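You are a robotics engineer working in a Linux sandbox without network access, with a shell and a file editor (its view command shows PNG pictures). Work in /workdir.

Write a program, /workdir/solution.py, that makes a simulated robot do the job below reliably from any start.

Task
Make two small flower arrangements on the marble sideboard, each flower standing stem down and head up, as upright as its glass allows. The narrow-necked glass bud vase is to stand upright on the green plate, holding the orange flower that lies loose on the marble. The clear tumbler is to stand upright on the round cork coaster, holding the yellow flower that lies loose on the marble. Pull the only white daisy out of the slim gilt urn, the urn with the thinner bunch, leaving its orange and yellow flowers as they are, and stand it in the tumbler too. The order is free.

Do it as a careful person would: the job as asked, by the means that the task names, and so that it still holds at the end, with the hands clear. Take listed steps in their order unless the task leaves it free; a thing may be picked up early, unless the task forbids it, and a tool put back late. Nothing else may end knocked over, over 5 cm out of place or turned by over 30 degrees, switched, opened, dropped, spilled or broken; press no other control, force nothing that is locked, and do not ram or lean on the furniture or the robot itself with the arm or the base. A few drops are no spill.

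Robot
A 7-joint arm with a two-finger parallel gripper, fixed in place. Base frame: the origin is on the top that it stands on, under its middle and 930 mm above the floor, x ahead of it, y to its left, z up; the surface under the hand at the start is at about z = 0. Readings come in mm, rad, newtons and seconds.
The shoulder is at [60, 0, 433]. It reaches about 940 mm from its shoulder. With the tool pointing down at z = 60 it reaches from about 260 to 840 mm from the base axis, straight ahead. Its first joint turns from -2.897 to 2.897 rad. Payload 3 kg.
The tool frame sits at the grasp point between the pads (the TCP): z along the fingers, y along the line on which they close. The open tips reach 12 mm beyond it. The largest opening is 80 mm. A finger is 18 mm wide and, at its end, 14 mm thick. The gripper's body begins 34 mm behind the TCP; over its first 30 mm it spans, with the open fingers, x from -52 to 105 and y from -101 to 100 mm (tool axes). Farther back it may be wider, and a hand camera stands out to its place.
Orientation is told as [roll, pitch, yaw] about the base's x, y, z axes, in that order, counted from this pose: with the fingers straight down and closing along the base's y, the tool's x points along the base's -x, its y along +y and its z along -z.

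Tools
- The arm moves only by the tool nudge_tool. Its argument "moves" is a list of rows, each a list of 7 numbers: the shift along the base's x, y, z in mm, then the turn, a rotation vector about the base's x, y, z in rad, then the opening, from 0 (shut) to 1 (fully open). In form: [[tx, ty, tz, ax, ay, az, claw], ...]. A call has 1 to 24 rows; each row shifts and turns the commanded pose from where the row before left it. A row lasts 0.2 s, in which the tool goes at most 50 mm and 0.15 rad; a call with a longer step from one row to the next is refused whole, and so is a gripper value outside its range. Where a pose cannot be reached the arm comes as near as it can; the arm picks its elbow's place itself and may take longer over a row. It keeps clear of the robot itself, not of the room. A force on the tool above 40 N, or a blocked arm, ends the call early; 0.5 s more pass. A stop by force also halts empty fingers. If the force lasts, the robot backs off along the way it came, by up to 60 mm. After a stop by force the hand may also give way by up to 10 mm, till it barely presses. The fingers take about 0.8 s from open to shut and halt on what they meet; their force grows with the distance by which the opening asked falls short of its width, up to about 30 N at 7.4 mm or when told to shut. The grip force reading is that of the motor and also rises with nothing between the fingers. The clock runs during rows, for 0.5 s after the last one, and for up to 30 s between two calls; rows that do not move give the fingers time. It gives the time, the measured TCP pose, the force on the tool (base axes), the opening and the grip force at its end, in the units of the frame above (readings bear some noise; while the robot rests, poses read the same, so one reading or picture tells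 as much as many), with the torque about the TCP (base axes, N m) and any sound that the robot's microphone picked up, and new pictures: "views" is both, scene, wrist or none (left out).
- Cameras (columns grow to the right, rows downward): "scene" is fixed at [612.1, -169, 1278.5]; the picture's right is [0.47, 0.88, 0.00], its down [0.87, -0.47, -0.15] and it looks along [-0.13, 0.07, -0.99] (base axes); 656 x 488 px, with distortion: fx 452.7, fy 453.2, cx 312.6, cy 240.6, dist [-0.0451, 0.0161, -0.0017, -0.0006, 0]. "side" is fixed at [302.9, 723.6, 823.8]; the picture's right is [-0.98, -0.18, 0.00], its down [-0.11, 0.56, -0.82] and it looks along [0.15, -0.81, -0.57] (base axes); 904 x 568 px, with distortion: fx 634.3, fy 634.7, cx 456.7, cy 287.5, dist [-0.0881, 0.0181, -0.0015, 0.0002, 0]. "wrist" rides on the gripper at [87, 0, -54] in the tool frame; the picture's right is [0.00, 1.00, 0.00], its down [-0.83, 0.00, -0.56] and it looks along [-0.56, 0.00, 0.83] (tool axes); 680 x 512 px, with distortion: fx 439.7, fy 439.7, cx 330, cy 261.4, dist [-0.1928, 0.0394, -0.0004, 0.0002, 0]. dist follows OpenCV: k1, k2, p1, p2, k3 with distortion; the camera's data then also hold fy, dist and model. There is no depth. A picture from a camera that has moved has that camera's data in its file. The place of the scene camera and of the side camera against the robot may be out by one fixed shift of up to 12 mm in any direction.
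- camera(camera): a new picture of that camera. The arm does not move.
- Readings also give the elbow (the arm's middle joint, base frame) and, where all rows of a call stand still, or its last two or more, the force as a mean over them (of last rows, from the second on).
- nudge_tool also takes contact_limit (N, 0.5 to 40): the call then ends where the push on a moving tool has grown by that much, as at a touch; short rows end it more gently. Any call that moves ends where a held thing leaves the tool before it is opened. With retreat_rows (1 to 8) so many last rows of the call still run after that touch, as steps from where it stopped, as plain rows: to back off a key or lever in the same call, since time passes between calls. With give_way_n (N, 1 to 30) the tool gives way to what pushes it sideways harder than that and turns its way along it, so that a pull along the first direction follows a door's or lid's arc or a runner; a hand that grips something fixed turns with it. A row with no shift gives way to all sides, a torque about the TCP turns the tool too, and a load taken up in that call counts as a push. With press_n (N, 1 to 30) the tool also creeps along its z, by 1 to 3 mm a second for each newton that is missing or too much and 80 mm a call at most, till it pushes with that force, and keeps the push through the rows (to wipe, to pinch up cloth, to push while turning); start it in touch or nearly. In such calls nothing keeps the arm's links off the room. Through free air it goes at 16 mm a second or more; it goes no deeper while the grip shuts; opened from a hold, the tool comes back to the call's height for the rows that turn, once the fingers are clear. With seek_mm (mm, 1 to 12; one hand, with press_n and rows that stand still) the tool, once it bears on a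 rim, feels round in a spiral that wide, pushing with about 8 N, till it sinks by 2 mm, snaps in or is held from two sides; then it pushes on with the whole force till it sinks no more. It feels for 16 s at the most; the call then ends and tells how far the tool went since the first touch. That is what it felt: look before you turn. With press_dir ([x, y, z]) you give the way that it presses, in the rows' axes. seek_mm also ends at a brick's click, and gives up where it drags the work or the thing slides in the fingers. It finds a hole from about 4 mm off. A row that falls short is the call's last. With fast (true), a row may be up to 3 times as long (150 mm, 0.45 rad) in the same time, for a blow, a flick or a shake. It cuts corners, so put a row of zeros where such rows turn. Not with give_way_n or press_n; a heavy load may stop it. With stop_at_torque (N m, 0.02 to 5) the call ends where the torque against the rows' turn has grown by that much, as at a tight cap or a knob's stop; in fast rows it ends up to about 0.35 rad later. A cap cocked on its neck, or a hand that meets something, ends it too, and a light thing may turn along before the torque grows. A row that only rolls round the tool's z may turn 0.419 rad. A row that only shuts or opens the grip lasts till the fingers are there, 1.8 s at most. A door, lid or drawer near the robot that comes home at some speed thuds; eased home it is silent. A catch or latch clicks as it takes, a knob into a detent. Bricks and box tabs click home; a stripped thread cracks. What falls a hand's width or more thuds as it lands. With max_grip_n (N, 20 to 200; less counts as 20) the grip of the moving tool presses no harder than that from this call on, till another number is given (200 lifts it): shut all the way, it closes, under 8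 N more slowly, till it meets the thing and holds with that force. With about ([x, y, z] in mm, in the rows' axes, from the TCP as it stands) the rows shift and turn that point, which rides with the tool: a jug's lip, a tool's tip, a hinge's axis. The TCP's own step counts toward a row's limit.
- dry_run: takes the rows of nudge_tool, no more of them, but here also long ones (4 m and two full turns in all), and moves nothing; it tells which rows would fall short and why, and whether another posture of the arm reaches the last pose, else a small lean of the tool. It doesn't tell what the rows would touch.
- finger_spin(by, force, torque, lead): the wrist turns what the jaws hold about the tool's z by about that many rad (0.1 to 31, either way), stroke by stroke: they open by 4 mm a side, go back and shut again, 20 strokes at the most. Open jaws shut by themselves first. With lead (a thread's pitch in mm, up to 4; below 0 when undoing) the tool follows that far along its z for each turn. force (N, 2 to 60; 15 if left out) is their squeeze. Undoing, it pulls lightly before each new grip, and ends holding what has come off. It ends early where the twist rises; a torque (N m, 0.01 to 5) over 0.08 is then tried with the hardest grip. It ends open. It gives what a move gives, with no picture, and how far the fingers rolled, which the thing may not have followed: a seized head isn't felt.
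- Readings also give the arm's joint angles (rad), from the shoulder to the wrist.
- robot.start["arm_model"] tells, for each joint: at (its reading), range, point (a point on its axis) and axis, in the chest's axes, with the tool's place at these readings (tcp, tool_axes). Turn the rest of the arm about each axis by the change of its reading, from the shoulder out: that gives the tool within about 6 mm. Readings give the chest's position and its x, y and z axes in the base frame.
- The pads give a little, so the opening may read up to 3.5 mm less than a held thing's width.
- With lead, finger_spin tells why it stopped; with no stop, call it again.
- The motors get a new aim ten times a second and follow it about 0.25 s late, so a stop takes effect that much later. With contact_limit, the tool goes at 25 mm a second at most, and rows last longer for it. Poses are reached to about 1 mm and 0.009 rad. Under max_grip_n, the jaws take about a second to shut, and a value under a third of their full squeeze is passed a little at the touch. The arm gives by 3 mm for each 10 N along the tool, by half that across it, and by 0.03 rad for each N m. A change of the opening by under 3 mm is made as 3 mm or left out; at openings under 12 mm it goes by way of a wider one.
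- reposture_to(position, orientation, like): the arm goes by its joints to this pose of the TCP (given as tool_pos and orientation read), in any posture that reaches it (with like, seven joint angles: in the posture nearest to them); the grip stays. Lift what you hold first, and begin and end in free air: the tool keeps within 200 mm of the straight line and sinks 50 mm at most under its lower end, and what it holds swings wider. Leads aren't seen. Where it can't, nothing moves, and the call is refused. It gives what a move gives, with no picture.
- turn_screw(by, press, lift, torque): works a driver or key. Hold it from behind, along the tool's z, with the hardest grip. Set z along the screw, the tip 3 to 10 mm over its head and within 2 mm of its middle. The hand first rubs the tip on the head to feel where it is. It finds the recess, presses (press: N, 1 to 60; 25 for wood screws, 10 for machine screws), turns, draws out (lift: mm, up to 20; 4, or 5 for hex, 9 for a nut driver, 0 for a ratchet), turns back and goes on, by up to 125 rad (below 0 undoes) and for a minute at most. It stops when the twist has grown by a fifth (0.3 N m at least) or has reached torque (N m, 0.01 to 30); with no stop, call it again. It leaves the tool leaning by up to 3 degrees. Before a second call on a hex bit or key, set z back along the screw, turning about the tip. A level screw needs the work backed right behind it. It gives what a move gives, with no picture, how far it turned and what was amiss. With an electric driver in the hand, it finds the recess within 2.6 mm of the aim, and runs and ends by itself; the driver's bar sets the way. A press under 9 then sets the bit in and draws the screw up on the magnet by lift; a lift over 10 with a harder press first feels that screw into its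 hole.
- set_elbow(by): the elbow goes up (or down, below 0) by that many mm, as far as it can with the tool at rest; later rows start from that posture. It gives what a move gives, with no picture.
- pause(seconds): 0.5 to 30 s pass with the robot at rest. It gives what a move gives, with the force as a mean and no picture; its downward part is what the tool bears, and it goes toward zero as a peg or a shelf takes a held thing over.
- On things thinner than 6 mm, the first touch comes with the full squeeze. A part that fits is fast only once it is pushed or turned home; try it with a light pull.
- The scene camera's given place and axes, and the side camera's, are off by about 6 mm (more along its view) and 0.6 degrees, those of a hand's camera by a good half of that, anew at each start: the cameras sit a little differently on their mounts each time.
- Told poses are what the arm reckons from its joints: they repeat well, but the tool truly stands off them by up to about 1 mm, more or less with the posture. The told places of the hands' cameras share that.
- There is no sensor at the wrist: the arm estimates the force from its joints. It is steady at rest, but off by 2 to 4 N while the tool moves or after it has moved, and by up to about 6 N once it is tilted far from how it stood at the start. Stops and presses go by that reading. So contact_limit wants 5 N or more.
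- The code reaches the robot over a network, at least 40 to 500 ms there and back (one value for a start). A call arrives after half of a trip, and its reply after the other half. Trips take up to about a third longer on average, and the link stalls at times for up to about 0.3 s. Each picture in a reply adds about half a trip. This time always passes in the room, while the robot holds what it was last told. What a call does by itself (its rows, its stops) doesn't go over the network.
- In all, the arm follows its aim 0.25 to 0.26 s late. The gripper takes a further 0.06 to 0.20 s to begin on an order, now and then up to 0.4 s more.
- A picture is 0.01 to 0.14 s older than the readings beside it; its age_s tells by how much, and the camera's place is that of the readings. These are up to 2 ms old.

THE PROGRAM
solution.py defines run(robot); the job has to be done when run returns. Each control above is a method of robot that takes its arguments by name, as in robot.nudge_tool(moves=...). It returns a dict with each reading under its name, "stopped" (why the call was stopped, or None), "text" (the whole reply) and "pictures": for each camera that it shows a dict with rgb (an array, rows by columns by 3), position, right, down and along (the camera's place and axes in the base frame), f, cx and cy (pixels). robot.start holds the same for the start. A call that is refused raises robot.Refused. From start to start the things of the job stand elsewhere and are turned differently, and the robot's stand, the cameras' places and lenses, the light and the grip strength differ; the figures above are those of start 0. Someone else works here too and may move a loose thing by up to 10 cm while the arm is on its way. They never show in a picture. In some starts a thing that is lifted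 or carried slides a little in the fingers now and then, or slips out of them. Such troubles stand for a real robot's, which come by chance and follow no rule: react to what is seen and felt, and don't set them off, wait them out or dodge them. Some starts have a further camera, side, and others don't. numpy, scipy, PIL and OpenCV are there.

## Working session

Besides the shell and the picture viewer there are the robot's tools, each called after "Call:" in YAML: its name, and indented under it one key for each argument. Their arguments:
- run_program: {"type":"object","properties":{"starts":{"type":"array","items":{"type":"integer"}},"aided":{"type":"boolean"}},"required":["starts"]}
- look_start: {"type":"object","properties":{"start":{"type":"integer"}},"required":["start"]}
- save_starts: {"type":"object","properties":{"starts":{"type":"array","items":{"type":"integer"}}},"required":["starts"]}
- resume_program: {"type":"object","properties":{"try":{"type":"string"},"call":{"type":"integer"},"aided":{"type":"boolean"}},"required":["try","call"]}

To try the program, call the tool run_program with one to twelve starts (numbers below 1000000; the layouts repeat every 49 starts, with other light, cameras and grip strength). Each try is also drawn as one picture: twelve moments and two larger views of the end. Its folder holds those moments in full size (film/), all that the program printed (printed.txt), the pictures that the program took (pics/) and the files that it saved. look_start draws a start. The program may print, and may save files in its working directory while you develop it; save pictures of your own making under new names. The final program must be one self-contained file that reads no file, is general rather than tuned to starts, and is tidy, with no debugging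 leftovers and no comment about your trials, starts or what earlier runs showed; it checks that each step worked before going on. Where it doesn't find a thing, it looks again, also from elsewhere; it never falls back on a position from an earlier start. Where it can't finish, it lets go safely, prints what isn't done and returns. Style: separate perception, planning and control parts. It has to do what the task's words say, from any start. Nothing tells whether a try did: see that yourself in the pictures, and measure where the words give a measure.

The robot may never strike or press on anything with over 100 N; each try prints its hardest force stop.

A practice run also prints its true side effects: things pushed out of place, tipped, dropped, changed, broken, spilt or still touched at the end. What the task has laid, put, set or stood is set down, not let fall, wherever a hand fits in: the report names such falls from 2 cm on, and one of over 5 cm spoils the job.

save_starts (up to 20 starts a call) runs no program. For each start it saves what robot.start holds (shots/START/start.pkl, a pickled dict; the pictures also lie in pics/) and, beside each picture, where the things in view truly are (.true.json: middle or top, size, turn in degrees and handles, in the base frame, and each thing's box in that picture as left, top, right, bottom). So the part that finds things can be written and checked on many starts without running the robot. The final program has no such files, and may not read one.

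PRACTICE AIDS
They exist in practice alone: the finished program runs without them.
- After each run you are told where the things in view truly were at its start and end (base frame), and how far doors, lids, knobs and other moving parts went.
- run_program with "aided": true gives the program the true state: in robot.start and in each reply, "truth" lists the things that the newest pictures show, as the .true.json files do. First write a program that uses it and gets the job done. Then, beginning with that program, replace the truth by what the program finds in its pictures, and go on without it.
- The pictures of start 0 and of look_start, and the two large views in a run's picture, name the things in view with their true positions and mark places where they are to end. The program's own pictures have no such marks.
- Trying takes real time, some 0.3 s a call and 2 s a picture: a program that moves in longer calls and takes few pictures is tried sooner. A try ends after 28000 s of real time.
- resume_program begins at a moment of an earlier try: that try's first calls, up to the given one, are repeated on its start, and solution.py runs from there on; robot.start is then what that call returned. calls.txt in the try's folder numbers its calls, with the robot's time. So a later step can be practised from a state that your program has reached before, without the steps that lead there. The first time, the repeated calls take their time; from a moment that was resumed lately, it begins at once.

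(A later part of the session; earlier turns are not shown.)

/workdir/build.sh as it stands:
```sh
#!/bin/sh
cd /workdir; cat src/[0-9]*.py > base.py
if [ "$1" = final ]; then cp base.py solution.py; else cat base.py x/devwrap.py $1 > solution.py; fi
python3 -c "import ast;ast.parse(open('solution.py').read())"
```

```bash
cd /workdir && for s in 9 46 14; do d=runs/039_start$s; echo "== $d"; grep -v "^ *call\|^\[" $d/dev.txt | cut -c1-200 | tail -n +36 | grep -v "match\|look<" | head -40; done
```

```text
== runs/039_start9
      CHANGED tumbler [ 570. -653.   74.] -> [ 633. -705.   46.] 0
# far 913.0846262867005
pick_glass tumbler t 89 cpu 7 mount [-1.4 -2.1 -1.9 -0.1 -0.2  0.1]
      spot cork coaster True [ 360.1 -596.9   -0. ] err [-0.9  0.1]
      spot tumbler True [ 632.  -704.8   -0. ] err [-1.   0.2]
      spot tumbler True [ 632.  -704.9   -0. ] err [-1.   0.1]
      begin take the tumbler cost 7.2 posture off 0.01
   [17 pick_glass] t 112 open 80.1
      CHANGED tumbler [ 633. -705.   46.] -> [ 621. -642.   46.] 0
      spot tumbler True [ 619.9 -643.     0. ] err [-1.1 -1. ]
Setback: the tumbler has moved.
pick_glass tumbler t 113 cpu 8 mount [-1.4 -2.1 -1.9 -0.1 -0.2  0.1]
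      spot cork coaster True [ 360.1 -597.1   -0. ] err [-0.9 -0.1]
      spot tumbler True [ 620.1 -642.5    0. ] err [-0.9 -0.5]
      spot tumbler True [ 620.2 -642.3    0. ] err [-0.8 -0.3]
   [21 pick_glass] t 138 open 36.3
      spot tumbler True [ 620.1 -642.3    0. ] err [-0.9 -0.3]
   [22 pick_glass] t 142 open 36.3
      spot tumbler True [ 620.1 -642.5    0. ] err [-0.9 -0.5]
place_glass tumbler t 148 cpu 9 mount [-1.7 -2.2 -3.4 -0.1 -0.1  0.1]
   [23 place_glass] t 153 open 5.1
      true in hand [-20.4 -34.5  32.6] tilt 0
      lies_still True
      touch True short 14.0 stopped in row 17: the force on the tool changed by as much as was asked; the commanded pose now lies on the row's line, as far along as the tool got [-0.1, 0.0, -1.2]
   [24 lower_glass<place_glass] t 163 open 36.0
      spot tumbler True [ 359.4 -597.5    6. ] err [-1.6 -0.5]
   [25 ] t 164 open 36.0
END t 164.4
== runs/039_start46
   [12 pick_glass] t 81 open 79.9
      spot tumbler True [ 510.  -725.8    0. ] err [-0.   0.2]
   [13 pick_glass] t 85 open 79.9
      spot tumbler True [ 510.  -725.8    0. ] err [0.  0.2]
   [14 ] t 92 open 3.8
      true in hand [ 0.3 35.1 38.8] tilt 35
   [15 ] t 94 open 3.8
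      true in hand [ 0.3 35.1 38.8] tilt 34
   [16 ] t 108 open 79.9
      CHANGED tumbler [ 498. -692.   74.] -> [ 524. -772.   46.] 0
# far 909.4418376808069
pick_glass tumbler t 108 cpu 6 mount [ 2.   0.3  3.1 -0.1  0.   0. ]
      spot cork coaster True [ 354.4 -611.4    0. ] err [0.4 0.6]
      spot tumbler True [ 524.2 -772.    -0. ] err [0.2 0. ]
      spot tumbler True [ 524.5 -772.    -0. ] err [ 0.5 -0. ]
      begin take the tumbler cost 6.5 posture off 0.09
   [20 pick_glass] t 132 open 79.9
      spot tumbler True [ 524.5 -772.1   -0. ] err [ 0.5 -0.1]
   [21 pick_glass] t 136 open 79.9
      spot tumbler True [ 524.6 -772.2   -0. ] err [ 0.6 -0.2]
place_glass tumbler t 143 cpu 7 mount [ 2.1  0.2  3.  -0.1  0.   0.1]
   [22 place_glass] t 148 open 3.2
      true in hand [  0.3 -34.4  38.5] tilt 0
      lies_still True
      touch True short 13.8 stopped in row 17: the force on the tool changed by as much as was asked; the commanded pose now lies on the row's line, as far along as the tool got [0.0, 0.9, -0.8]
   [23 lower_glass<place_glass] t 157 open 36.2
      spot tumbler True [ 353.6 -611.7    6. ] err [-0.4  0.3]
   [24 ] t 158 open 36.2
END t 158.4
== runs/039_start14
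      spot cork coaster True [ 378.  -641.2    0. ] err [-0.  -0.2]
      spot tumbler True [ 603.7 -728.9   -0. ] err [-0.3  0.1]
      spot tumbler True [ 603.8 -729.1   -0. ] err [-0.2 -0.1]
      begin take the tumbler cost 7.2 posture off 0.01
   [15 pick_glass] t 93 open 79.9
      spot tumbler True [ 603.7 -729.1   -0. ] err [-0.3 -0.1]
   [16 pick_glass] t 97 open 79.9
      spot tumbler True [ 603.7 -729.3   -0. ] err [-0.3 -0.3]
place_glass tumbler t 104 cpu 6 mount [ 0.1  0.3  1.3 -0.2  0.2  0.1]
   [17 place_glass] t 109 open 3.5
      true in hand [ 0.9 34.9 39.1] tilt 1
      lies_still True
      touch True short 13.4 stopped in row 18: the force on the tool changed by as much as was asked; the commanded pose now lies on the row's line, as far along as the tool got [1.2, -0.7, -1.0]
   [18 lower_glass<place_glass] t 119 open 35.6
      spot tumbler True [ 377.3 -641.     6. ] err [-0.7 -0. ]
   [19 ] t 120 open 35.6
END t 120.0
```

```bash
cd /workdir && cat src/50_job.py
```

```text
# =============================================================================
# The job: going places and looking
# =============================================================================

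# Tilts of the line of sight, each with its cost.
FROM_ABOVE = ((0.0, 0.0), (0.3, 0.2), (0.6, 1.0))
STEEPLY = ((0.3, 0.0), (0.55, 0.3), (0.8, 1.0))
ASLANT = ((0.8, 0.0), (0.6, 0.5), (1.0, 0.5))
SPARE_LOOKS = 2


def required(plan, what):
    if plan is None:
        raise Setback(f'no way was found to {what}')
    return plan


class Looker:
    """Takes the arm along free ways, and to where its camera sees what has to be measured."""

    def __init__(self, robot):
        self.arm, self.observer = Arm(robot), Observer()
        self.layout = self.observer.layout
        self.load = NO_LOAD     # balls that cover what is in the hand
        self.flower = None      # a flower in the hand, in the tool frame
        self.inspected = set()  # the glasses that were seen closely since the hand last took or left anything
        self.rough_marble = find_marble([self.view('scene')]) or Marble(heading(np.pi / 2), 0.0)

    @property
    def marble(self):
        return self.layout.marble or self.rough_marble

    @property
    def hand(self):
        return Hand(max(self.arm.asked_opening, 5.0), self.load)

    @property
    def knows_room(self):
        return len(self.layout.urns) == 2

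    @property
    def room(self):
        return room_of(self.layout) if self.knows_room else blind_room(self.marble)

    def begin(self, manoeuvre, what):
        """Takes the arm to the posture in which a manoeuvre begins."""
        goal = required(manoeuvre, what).joints
        over = self.layout.marble if self.layout.held else None
        self.arm.travel(required(find_way(self.arm.joints, goal, self.room, self.hand, over), what))
        return manoeuvre

    def view(self, camera='wrist'):
        view = View(self.arm.picture(camera), self.observer.mount if camera == 'wrist' else None)
        in_hand = self.flower.moved(self.arm.pose).outline() if self.flower else []
        return view.without(robot_outline(self.arm.joints, self.arm.opening) + in_hand)

    def look(self, target, distance, tilts, ignore=(), unlike=()):
        raised = SIGHT_PAST_BLOOM if self.layout.held else SIGHT_PAST_FINGERS
        plans = (cheapest(look_options(self.layout, target, distance * more, self.hand, tilts, ignore, unlike, raised), self.arm.joints)
                 for more in (1.0, 1.3, 1.7))
        self.begin(next(filter(None, plans), None), 'a place to look from')
        return self.view()

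    def go_to_lookout(self, aside):
        pose = lookout_pose(bearing(self.marble.along) + aside)
        self.begin(cheapest([Manoeuvre([Leg(pose, self.room, self.hand)])], self.arm.joints), 'a lookout')

    def surveys(self):
        """Sets of pictures of the whole marble: from the lookouts, then from nearer and from other sides."""
        if not self.knows_room:
            pose = self.arm.pose
            self.arm.move([make_pose(pose[:3, :3], heading(bearing(pose[:3, 3])) * 330 + UP * 680)], 40.0)
        views = []
        for lookouts in ((-0.7, 0.0), (0.45, -0.35)):
            if not views or not self.knows_room:
                for aside in lookouts:
                    self.go_to_lookout(aside)
                    views += [self.view()] if views else [self.view(), self.view('scene')]
                yield views
        for tilts in (STEEPLY, ASLANT) if self.knows_room else ():
            marble = self.marble
            for ahead in (250.0, 500.0, 750.0):
                target, views = marble.along * ahead + marble.outward * (marble.front - 0.45 * MARBLE_DEPTH), []
                for _ in range(2):
                    views.append(self.look(target + UP * 60, 480.0, tilts, unlike=views))
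                yield views

    def search(self, _):
        """Looks for all that is missing."""
        for views in self.surveys():
            self.observer.survey(views)
            if not self.observer.missing:
                return
        raise Setback('not found: ' + ', '.join(thing.name for thing in self.observer.missing))

    def locate(self, thing, looks, rise=0.0, distance=250.0, tilts=STEEPLY):
        """Measures a round thing in so many close looks, with more from elsewhere if it doesn't show or has moved."""
        layout, views, good = self.layout, [], []
        while len(good) < looks:
            if len(views) >= looks + SPARE_LOOKS:
                self.observer.forget(thing, *layout.kinds_in(thing))
                raise Setback(f'the {thing.name} is not where it was')
            place, contents = layout.places[thing], layout.kinds_in(thing)
            views.append(self.look(place + UP * (thing.height + rise), distance, tilts, [thing, SWAY, *contents], views))
            if self.observer.spot(thing, views[-1], SHIFTED):
                shift = at_height(layout.places[thing] - place, 0)
                good = (good if norm(shift) < CLOSE_BY else []) + views[-1:]
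                layout.flowers.update({kind: layout.flowers[kind].moved(shifted(np.eye(4), shift)) for kind in contents})
        return good

    def study(self, kind, holder, views, looks):
        """Measures a flower in at least so many pictures, with more from elsewhere; gives none if it doesn't show."""
        views = list(views)
        while len(views) < looks or not self.observer.measure_flower(kind, views, holder):
            if len(views) >= looks + SPARE_LOOKS:
                self.observer.forget(kind, *[SLIM_URN] * (holder is SLIM_URN))
                return []
            flower = self.layout.flowers[kind]
            if holder is SLIM_URN:
                views.append(self.look(flower.head, 230.0, ASLANT if views else STEEPLY, [kind, holder], views))
            elif holder:
                views.append(self.look(flower.at(150), 330.0, ASLANT, [kind, holder, SWAY], views))
            else:
                views.append(self.look(flower.at(125), 330.0, FROM_ABOVE, [kind], views))
        return views

    def inspect(self, glass):
        """Measures a glass, its support and the flowers in it from two sides."""
        layout = self.layout
        kinds = [kind for kind in (DAISY, YELLOW, ORANGE) if kind in layout.kinds_in(glass)]
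        views = self.locate(glass, 2, 150.0 - glass.height, 380.0, ASLANT) if kinds else self.locate(glass, 2)
        support = SUPPORT[glass]
        if layout.is_done(glass) and not any([self.observer.spot(support, view) for view in views]):
            self.locate(support, 1)
        try:
            lost = [kind.name for kind in kinds if not self.study(kind, glass, views, 2)]
        finally:
            self.observer.forget(*[SWAY] * (glass is TUMBLER))
        if lost:
            raise Setback(f'not seen in the {glass.name}: ' + ', '.join(lost))
        self.inspected.add(glass)


# =============================================================================
# The job: taking and leaving things
# =============================================================================

TOUCH_RANGE = 7.0       # how much higher or lower than planned a thing may come to rest


class Handler(Looker):
    """Picks up and sets down glasses and flowers, and checks each stage."""

    def __init__(self, robot):
        super().__init__(robot)
        self.way_out = []       # poses that lead the hand out of where it is
        self.failed = []        # the first poses of the picks that have come to nothing since the last good one
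        self.glass_frame = self.riders = None   # a held glass and the flowers in it, in the tool frame
        self.origin = self.tracker = None       # where a held glass stood; what follows a held flower

    @property
    def foot(self):
        """Where the foot of the held glass is."""
        return (self.arm.pose @ self.glass_frame)[:3, 3]

    def begin_pick(self, plan, thing):
        what = f'take the {thing.name}'
        self.failed.append(required(plan, what).poses[0])
        return self.begin(plan, what).poses

    def take(self, thing, load):
        self.arm.set_opening(0.0)
        self.inspected.clear()
        if not self.arm.grips:
            raise Setback(f'the fingers missed the {thing.name}')
        self.layout.held, self.load, self.failed = thing, load, []
        self.observer.forget(*self.layout.kinds_in(thing), thing)

    def let_go(self, opening):
        self.arm.set_opening(opening)
        self.layout.held, self.load, self.flower = None, NO_LOAD, None

    def back_out(self):
        """After a setback: opens the hand if nothing is in it, and leaves the way it came."""
        if self.arm.asked_opening == 0 and not (self.layout.held and self.arm.grips):
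            self.let_go(APPROACH_OPENING.get(self.layout.held, STEM_OPENING))
        self.arm.glide(self.way_out, 8.0, BUMP_FORCE)
        self.way_out = []

    def pick_glass(self, glass):
        arm, layout, support = self.arm, self.layout, SUPPORT[glass]
        arm.set_opening(APPROACH_OPENING[glass])
        self.locate(support, 1, tilts=FROM_ABOVE, distance=330.0)
        self.inspect(glass)
        if layout.is_done(glass):
            return
        planned = layout.places[glass]
        pick = plan_glass_pick(layout, glass, layout.places[support] + UP * support.floor, arm.joints, self.failed)
        self.way_out, grip = self.begin_pick(pick, glass)[:1], pick.note
        arm.set_opening(grip.opening)
        for stretch in (grip.poses[1:2], grip.poses[2:]):
            if not self.observer.spot(glass, self.view(), SHIFTED) or level_gap(layout.places[glass], planned) > 12:
                raise Setback(f'the {glass.name} has moved')
            self.way_out.insert(0, arm.pose)
            arm.move([shifted(pose, layout.places[glass] - planned) for pose in stretch], 6.0, BUMP_FORCE)
        self.origin, self.glass_frame = layout.places[glass], held_frame(grip, planned)
        self.riders = [layout.flowers[kind].in_frame(arm.pose) for kind in layout.kinds_in(glass)]
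        self.take(glass, glass_load(layout, glass, shifted(grip.upright, self.origin - planned)))
        self.way_out = []
        arm.move([shifted(arm.pose, UP * 20)], 8.0)

    def carry_glass(self, glass, goal):
        arm = self.arm
        carries = glass_carries(self.layout, glass, self.glass_frame, self.load, arm.pose, goal)
        arm.move(required(cheapest(carries, arm.joints, stay=True), f'carry the {glass.name}').poses[1:-3], 20.0)
        if not arm.grips:
            raise Setback(f'the {glass.name} has slipped')

    def lower_glass(self, glass):
        """Sets the held glass down where it is, and leaves it."""
        arm, layout, foot = self.arm, self.layout, self.foot
        place = at_height(foot, layout.surface(foot))
        if not arm.touch(shifted(arm.pose, place - foot - UP * 2 * TOUCH_RANGE)):
            raise Setback(f'the {glass.name} met nothing to stand on')
        self.let_go(APPROACH_OPENING[glass])
        layout.places[glass] = place
        layout.flowers.update({rider.kind: rider.moved(arm.pose) for rider in self.riders})
        far, near = glass_approach(glass, arm.pose)
        self.way_out = [far]
        arm.move([near, far], 10.0)
        self.way_out = []
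        self.observer.spot(glass, self.view())

    def place_glass(self, glass):
        support = SUPPORT[glass]
        self.carry_glass(glass, self.layout.places[support] + UP * support.floor)
        view = self.view()
        if not self.observer.lies_still(support, view):
            if not self.observer.spot(support, view, SHIFTED):
                self.observer.forget(support)
            if not self.layout.knows(support) or level_gap(self.layout.places[support], self.foot) > 6:
                raise Setback(f'the {support.name} has moved')
        self.lower_glass(glass)

    def put_glass_back(self, glass):
        self.carry_glass(glass, self.origin)
        self.lower_glass(glass)

    def pick_flower(self, kind):
        arm, layout = self.arm, self.layout
        arm.set_opening(STEM_OPENING)
        holder = layout.holder_of(layout.flowers[kind])
        views = self.study(kind, holder, [], 1 if holder is None and kind is not DAISY else 2)
        if not views:
            raise Setback(f'the {kind.name} is not where it was')
        if layout.is_done(kind):
            return
        planned = layout.flowers[kind]
        poses = self.begin_pick(plan_flower_pick(layout, planned, arm.joints, self.failed), kind)
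        views.append(self.view())
        if not self.observer.shows_flower(planned, views[-1]) or not self.observer.measure_flower(kind, views, holder):
            raise Setback(f'the {kind.name} has moved')
        flower = layout.flowers[kind]
        poses = realigned(poses, planned, flower)
        self.way_out = poses[:1]
        arm.move(poses[:2], 5.0, BUMP_FORCE)
        if holder in SUPPORT:
            self.observer.disturb(holder)
        self.take(kind, flower_load(flower.in_frame(arm.pose)))
        view = self.view()
        self.flower = pinched(flower.in_frame(arm.pose))
        self.tracker = HeadTracker(view, arm.pose, self.flower)
        self.way_out = poses[2:]
        arm.move(poses[2:3], 6.0)
        self.way_out = poses[3:]
        arm.move(poses[3:], 15.0)
        self.way_out = []

    def follow_flower(self):
        """Measures anew how the held flower sits between the fingers."""
        flower = self.tracker.follow(self.view())
        if flower is None or not self.arm.grips:
            raise Setback(f'the {self.layout.held.name} has slipped')
        self.flower, self.load = flower, flower_load(flower)

    def steer(self, stance, stage):
        """Takes the held flower to a stage of its insertion, and again if it slid on the way or came short."""
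        for _ in range(4):
            goal = insertion(self.layout, self.flower, stance).poses[stage]
            stem = self.flower.at([0.0, self.flower.kind.hold])
            if np.abs(to_base(goal, stem) - to_base(self.arm.pose, stem)).max() < 1.8:
                break
            self.arm.move([goal], 4.0, BUMP_FORCE)
            self.follow_flower()

    def approach_glass(self, kind):
        """Brings the held flower above its glass, and tells how it is to stand there."""
        layout, glass = self.layout, GLASS_FOR[kind]
        self.follow_flower()
        self.locate(glass, 1, distance=340.0 if layout.kinds_in(glass) else 290.0)
        self.follow_flower()
        stance = self.begin(plan_insertion(layout, self.flower, self.arm.joints), f'the {glass.name}').note
        self.follow_flower()
        self.steer(stance, 0)
        return stance

    def seat_flower(self, kind, stance):
        """Lowers the held flower into its glass, eases it against the wall, and stands its tip on the floor."""
        arm = self.arm
        self.observer.disturb(GLASS_FOR[kind])
        for stage in (1, 2):
            self.way_out.insert(0, arm.pose)
            self.steer(stance, stage)
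        down = insertion(self.layout, self.flower, stance).poses[-1]
        if kind is DAISY:   # so slanting a stem would turn in the fingers before the floor is felt
            arm.move([down], 1.0, BUMP_FORCE)
        else:
            arm.move([shifted(down, UP * HOVER)], 1.0, BUMP_FORCE)
            if not arm.touch(shifted(down, -UP * 2 * TOUCH_RANGE), 1.0):
                raise Setback(f'the {kind.name} met no floor')
        self.follow_flower()

    def insert_flower(self, kind):
        self.seat_flower(kind, self.approach_glass(kind))
        self.leave_flower(kind)

    def leave_flower(self, kind):
        """Lets go of a flower in its glass, and takes the hand away."""
        arm, layout = self.arm, self.layout
        layout.flowers[kind] = self.flower.moved(arm.pose)
        self.let_go(FULL_OPENING)
        self.way_out = []
        retreat = cheapest(retreats(layout, kind, arm.pose), arm.joints, stay=True)
        if GLASS_FOR[kind] is TUMBLER:
            layout.places[SWAY] = layout.places[TUMBLER]
        arm.move(retreat.poses[1:] if retreat else [shifted(arm.pose, -arm.pose[:3, 2] * 60)], 12.0)

    def lay_flower_down(self, kind):
        arm = self.arm
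        poses = self.begin(cheapest(lay_downs(self.layout, self.flower), arm.joints), f'lay the {kind.name} down').poses
        self.way_out = poses[2:]
        arm.touch(shifted(poses[1], -UP * 3))
        self.layout.flowers[kind] = self.flower.moved(arm.pose)
        self.let_go(STEM_OPENING)
        self.back_out()

    def lower_flower(self, kind):
        """The last resort: lets go of a flower once it has met whatever is below it."""
        above = self.arm.pose
        self.arm.touch(make_pose(above[:3, :3], at_height(above[:3, 3], RESTING_HEAD)))
        self.let_go(STEM_OPENING)
        self.arm.glide([above], 10.0, BUMP_FORCE)


# =============================================================================
# The job: choosing the next step
# =============================================================================

MOST_STEPS = 80
MOST_TAKES = {TUMBLER: 5, VASE: 5, DAISY: 6, YELLOW: 8, ORANGE: 6}


class Job(Handler):
    """Does whatever the layout still lacks, step by step, till all is seen to be in place."""

    def __init__(self, robot):
        super().__init__(robot)
        self.takes = Counter()      # how often each thing was in the hand
        self.tries = Counter()      # of each step, since the hand last took or left anything

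    def wanted_steps(self):
        """The steps that would help now, the most pressing first: a method, its thing, and how often it may be tried."""
        layout, held, missing = self.layout, self.layout.held, self.observer.missing
        if held in SUPPORT:
            steps = [(self.place_glass, held, 3)] * layout.knows(SUPPORT[held])
            return steps + [(self.put_glass_back, held, 1), (self.lower_glass, held, 2)]
        if held:
            step = (self.insert_flower, held, 3) if layout.knows(GLASS_FOR[held]) else (self.search, frozenset(missing), 1)
            return [step, (self.lay_flower_down, held, 2), (self.lower_flower, held, 1)]
        steps = [(self.inspect, TUMBLER, 2)] * (layout.knows(SWAY) and layout.knows(TUMBLER))
        steps += [(self.search, frozenset(missing), 2)] * bool(missing)
        if not self.knows_room:
            return steps
        to_take = [thing for thing, most in MOST_TAKES.items()
                   if layout.knows(thing) and not layout.is_done(thing) and self.takes[thing] < most]
        steps += [(self.pick_glass, glass, 5) for glass, support in SUPPORT.items() if glass in to_take and layout.knows(support)]
        steps += [(self.pick_flower, kind, 5) if glass in self.inspected else (self.inspect, glass, 2)
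                  for kind, glass in GLASS_FOR.items() if kind in to_take and layout.is_done(glass)]
        return steps + [(self.inspect, glass, 2) for glass in SUPPORT if layout.knows(glass) and glass not in self.inspected]

    def next_step(self):
        return next(((method, thing) for method, thing, most in self.wanted_steps() if self.tries[method, thing] < most), None)

    def attempt(self, method, thing):
        """Runs a step and counts it, unless it is a look that succeeds."""
        held = self.layout.held
        self.tries[method, thing] += 1
        try:
            method(thing)
            if method in (self.inspect, self.search):
                del self.tries[method, thing]
        except Setback as setback:
            print(f'Setback: {setback}.')
            self.back_out()
        if self.layout.held is not held:
            self.takes[self.layout.held] += 1
            self.tries.clear()

    def run(self):
        for count in range(2 * MOST_STEPS):
            step = self.next_step()
            if step is None or (count >= MOST_STEPS and not self.layout.held):
                break
            self.attempt(*step)
        self.let_go(FULL_OPENING)
        self.attempt(self.go_to_lookout, 0.0)
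        undone = [f'the {thing.name} does not stand upright {"on" if thing in SUPPORT else "in"} the {goal.name}'
                  for thing, goal in {**SUPPORT, **GLASS_FOR}.items() if not self.layout.is_done(thing)]
        print('Not done: ' + '; '.join(undone) + '.' if undone else 'Both arrangements are made.')


def run(robot):
    Job(robot).run()
```

```bash
cd /workdir && ./build.sh && cp -r src src_040 && cat x/devwrap.py | head -120
```

```text
# ---- development logging ----
import pickle, sys, time, traceback
np.set_printoptions(precision=1,suppress=True,linewidth=220)
_out=open('dev.txt','w'); _log=[]; _true={}; _J=[None]
def print(*a):
    _out.write(' '.join(str(x) for x in a)+'\n'); _out.flush()
def _t(): return _J[0].arm.reading['time_s']
def _truth(r):
    t=r.get('truth') if hasattr(r,'get') else None
    return [] if t is None else t['things'] if isinstance(t,dict) else t
_KEEP=('bud vase','tumbler','side plate','coaster','silk daisy','spare silk marigold')
_pic=Arm.picture
def _picture(self,camera):
    p=_pic(self,camera); f=sys._getframe(2); names=[]
    while f and f.f_code.co_name not in('_attempt','run'): names.append(f.f_code.co_name); f=f.f_back
    names=[n for n in names if n not in('attempt','wrapped')]
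    if _J[0] is None: _J[0]=sys._getframe(1).f_locals['self']
    j=_J[0]; th=[t for t in _truth(self.reading) if t['name'] in _KEEP]
    _log.append(dict(label=f'{len(_log)} '+'<'.join(names[:2]),camera=camera,pose=self.pose,opening=self.opening,joints=self.joints,things=th,t=_t(),
        held=j.layout.held and j.layout.held.name,flower=None if j.flower is None else j.flower.frame,mount=j.observer.mount.error.copy(),
        marble=j.layout.marble and (j.layout.marble.outward,j.layout.marble.front),urns={k.name:v for k,v in j.layout.urns.items()},places={k.name:v for k,v in j.layout.places.items()},flowers={k.name:v.frame for k,v in j.layout.flowers.items()}))
    print(f'   [{_log[-1]["label"]}] t {_t():.0f} open {self.opening}')
    for t in th:
        if t['name'] in _KEEP[:4] and ('centre' in t or t['name'] in _KEEP[2:4]):
            c=np.array(t.get('centre',t.get('top')),float); old=_true.get(t['name']); _true[t['name']]=c
            if j.layout.held and j.layout.held.name==t['name']: print('      true in hand',to_local(self.pose,c),'tilt',t.get('tilt'))
            elif old is not None and level_gap(old,c)>2.5: print('      CHANGED',t['name'],old,'->',c,t.get('tilt'))
    return p
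Arm.picture=_picture
def _wrap(cls,name,show):
    f=getattr(cls,name)
    def wrapped(self,*a,**k):
        r=f(self,*a,**k); show(self,r,*a,**k); return r
    setattr(cls,name,wrapped)
_N={VASE:'bud vase',TUMBLER:'tumbler',PLATE:'side plate',COASTER:'coaster'}
def _deg(f): return round(np.degrees(angle_between(f.axis,UP)),1)
def _near(p):
    th=[t for t in _log[-1]['things'] if 'silk' in t['name'] and 'centre' in t]
    if not th: return ''
    t=min(th,key=lambda t:norm(t['centre']-p)); return f"true tilt {t.get('tilt')} off {p-t['centre']}"
_wrap(Observer,'spot',lambda s,r,thing,view,reach=0: print('      spot',thing.name,r,s.layout.places[thing],'err',(s.layout.places[thing]-_true[_N[thing]])[:2] if _N[thing] in _true else ''))
_wrap(Observer,'lies_still',lambda s,r,*a: print('      lies_still',r))
_wrap(Observer,'shows_flower',lambda s,r,*a: print('      shows_flower',r))
_wrap(FlowerSearch,'best',lambda s,r,*a: print('      match',s.kind.name,s.holder and s.holder.name,len(s.views),f'{r[1]:.2f} {r[2]:.2f}',*(() if r[0] is None else ('tilt',_deg(r[0]),'tip',r[0].tip-(s.layout.floor_of(s.holder)[0] if s.holder else 0),_near(r[0].at(114.5)) if r[2]>.2 else ''))))
_wrap(HeadTracker,'follow',lambda s,r,*a: print('      track',s.slide*[1,1,57.3,57.3,100],f'{s.matches(a[0],edge_field(a[0],s.held.kind),s.slide[None])[0]:.2f} tilt',r and _deg(r.moved(_J[0].arm.pose)),r and _near(r.moved(_J[0].arm.pose).at(114.5))))
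_wrap(Arm,'touch',lambda s,r,*a: print('      touch',r,'short',round(norm(a[0][:3,3]-s.pose[:3,3]),1),s.reading['stopped'],s.reading['ft_force']))
_wrap(Looker,'begin',lambda s,r,m,what: (m.cost>2.5 or np.abs(s.arm.joints-m.joints).max()>.15) and print('      begin',what,f'cost {m.cost:.1f} posture off {np.abs(s.arm.joints-m.joints).max():.2f}'))
_att=Job.attempt
def _attempt(self,method,thing):
    print(f'{method.__name__} {getattr(thing,"name","")} t {_t():.0f} cpu {time.process_time():.0f} mount {self.observer.mount.error*[1,1,1,57,57,57]}')
    _att(self,method,thing)
Job.attempt=_attempt
def run(robot):
    j=Job(robot)
    try: j.run()
    except Exception: print(traceback.format_exc())
    finally: print('END t',_t()); pickle.dump(_log,open('log.pkl','wb'))
```

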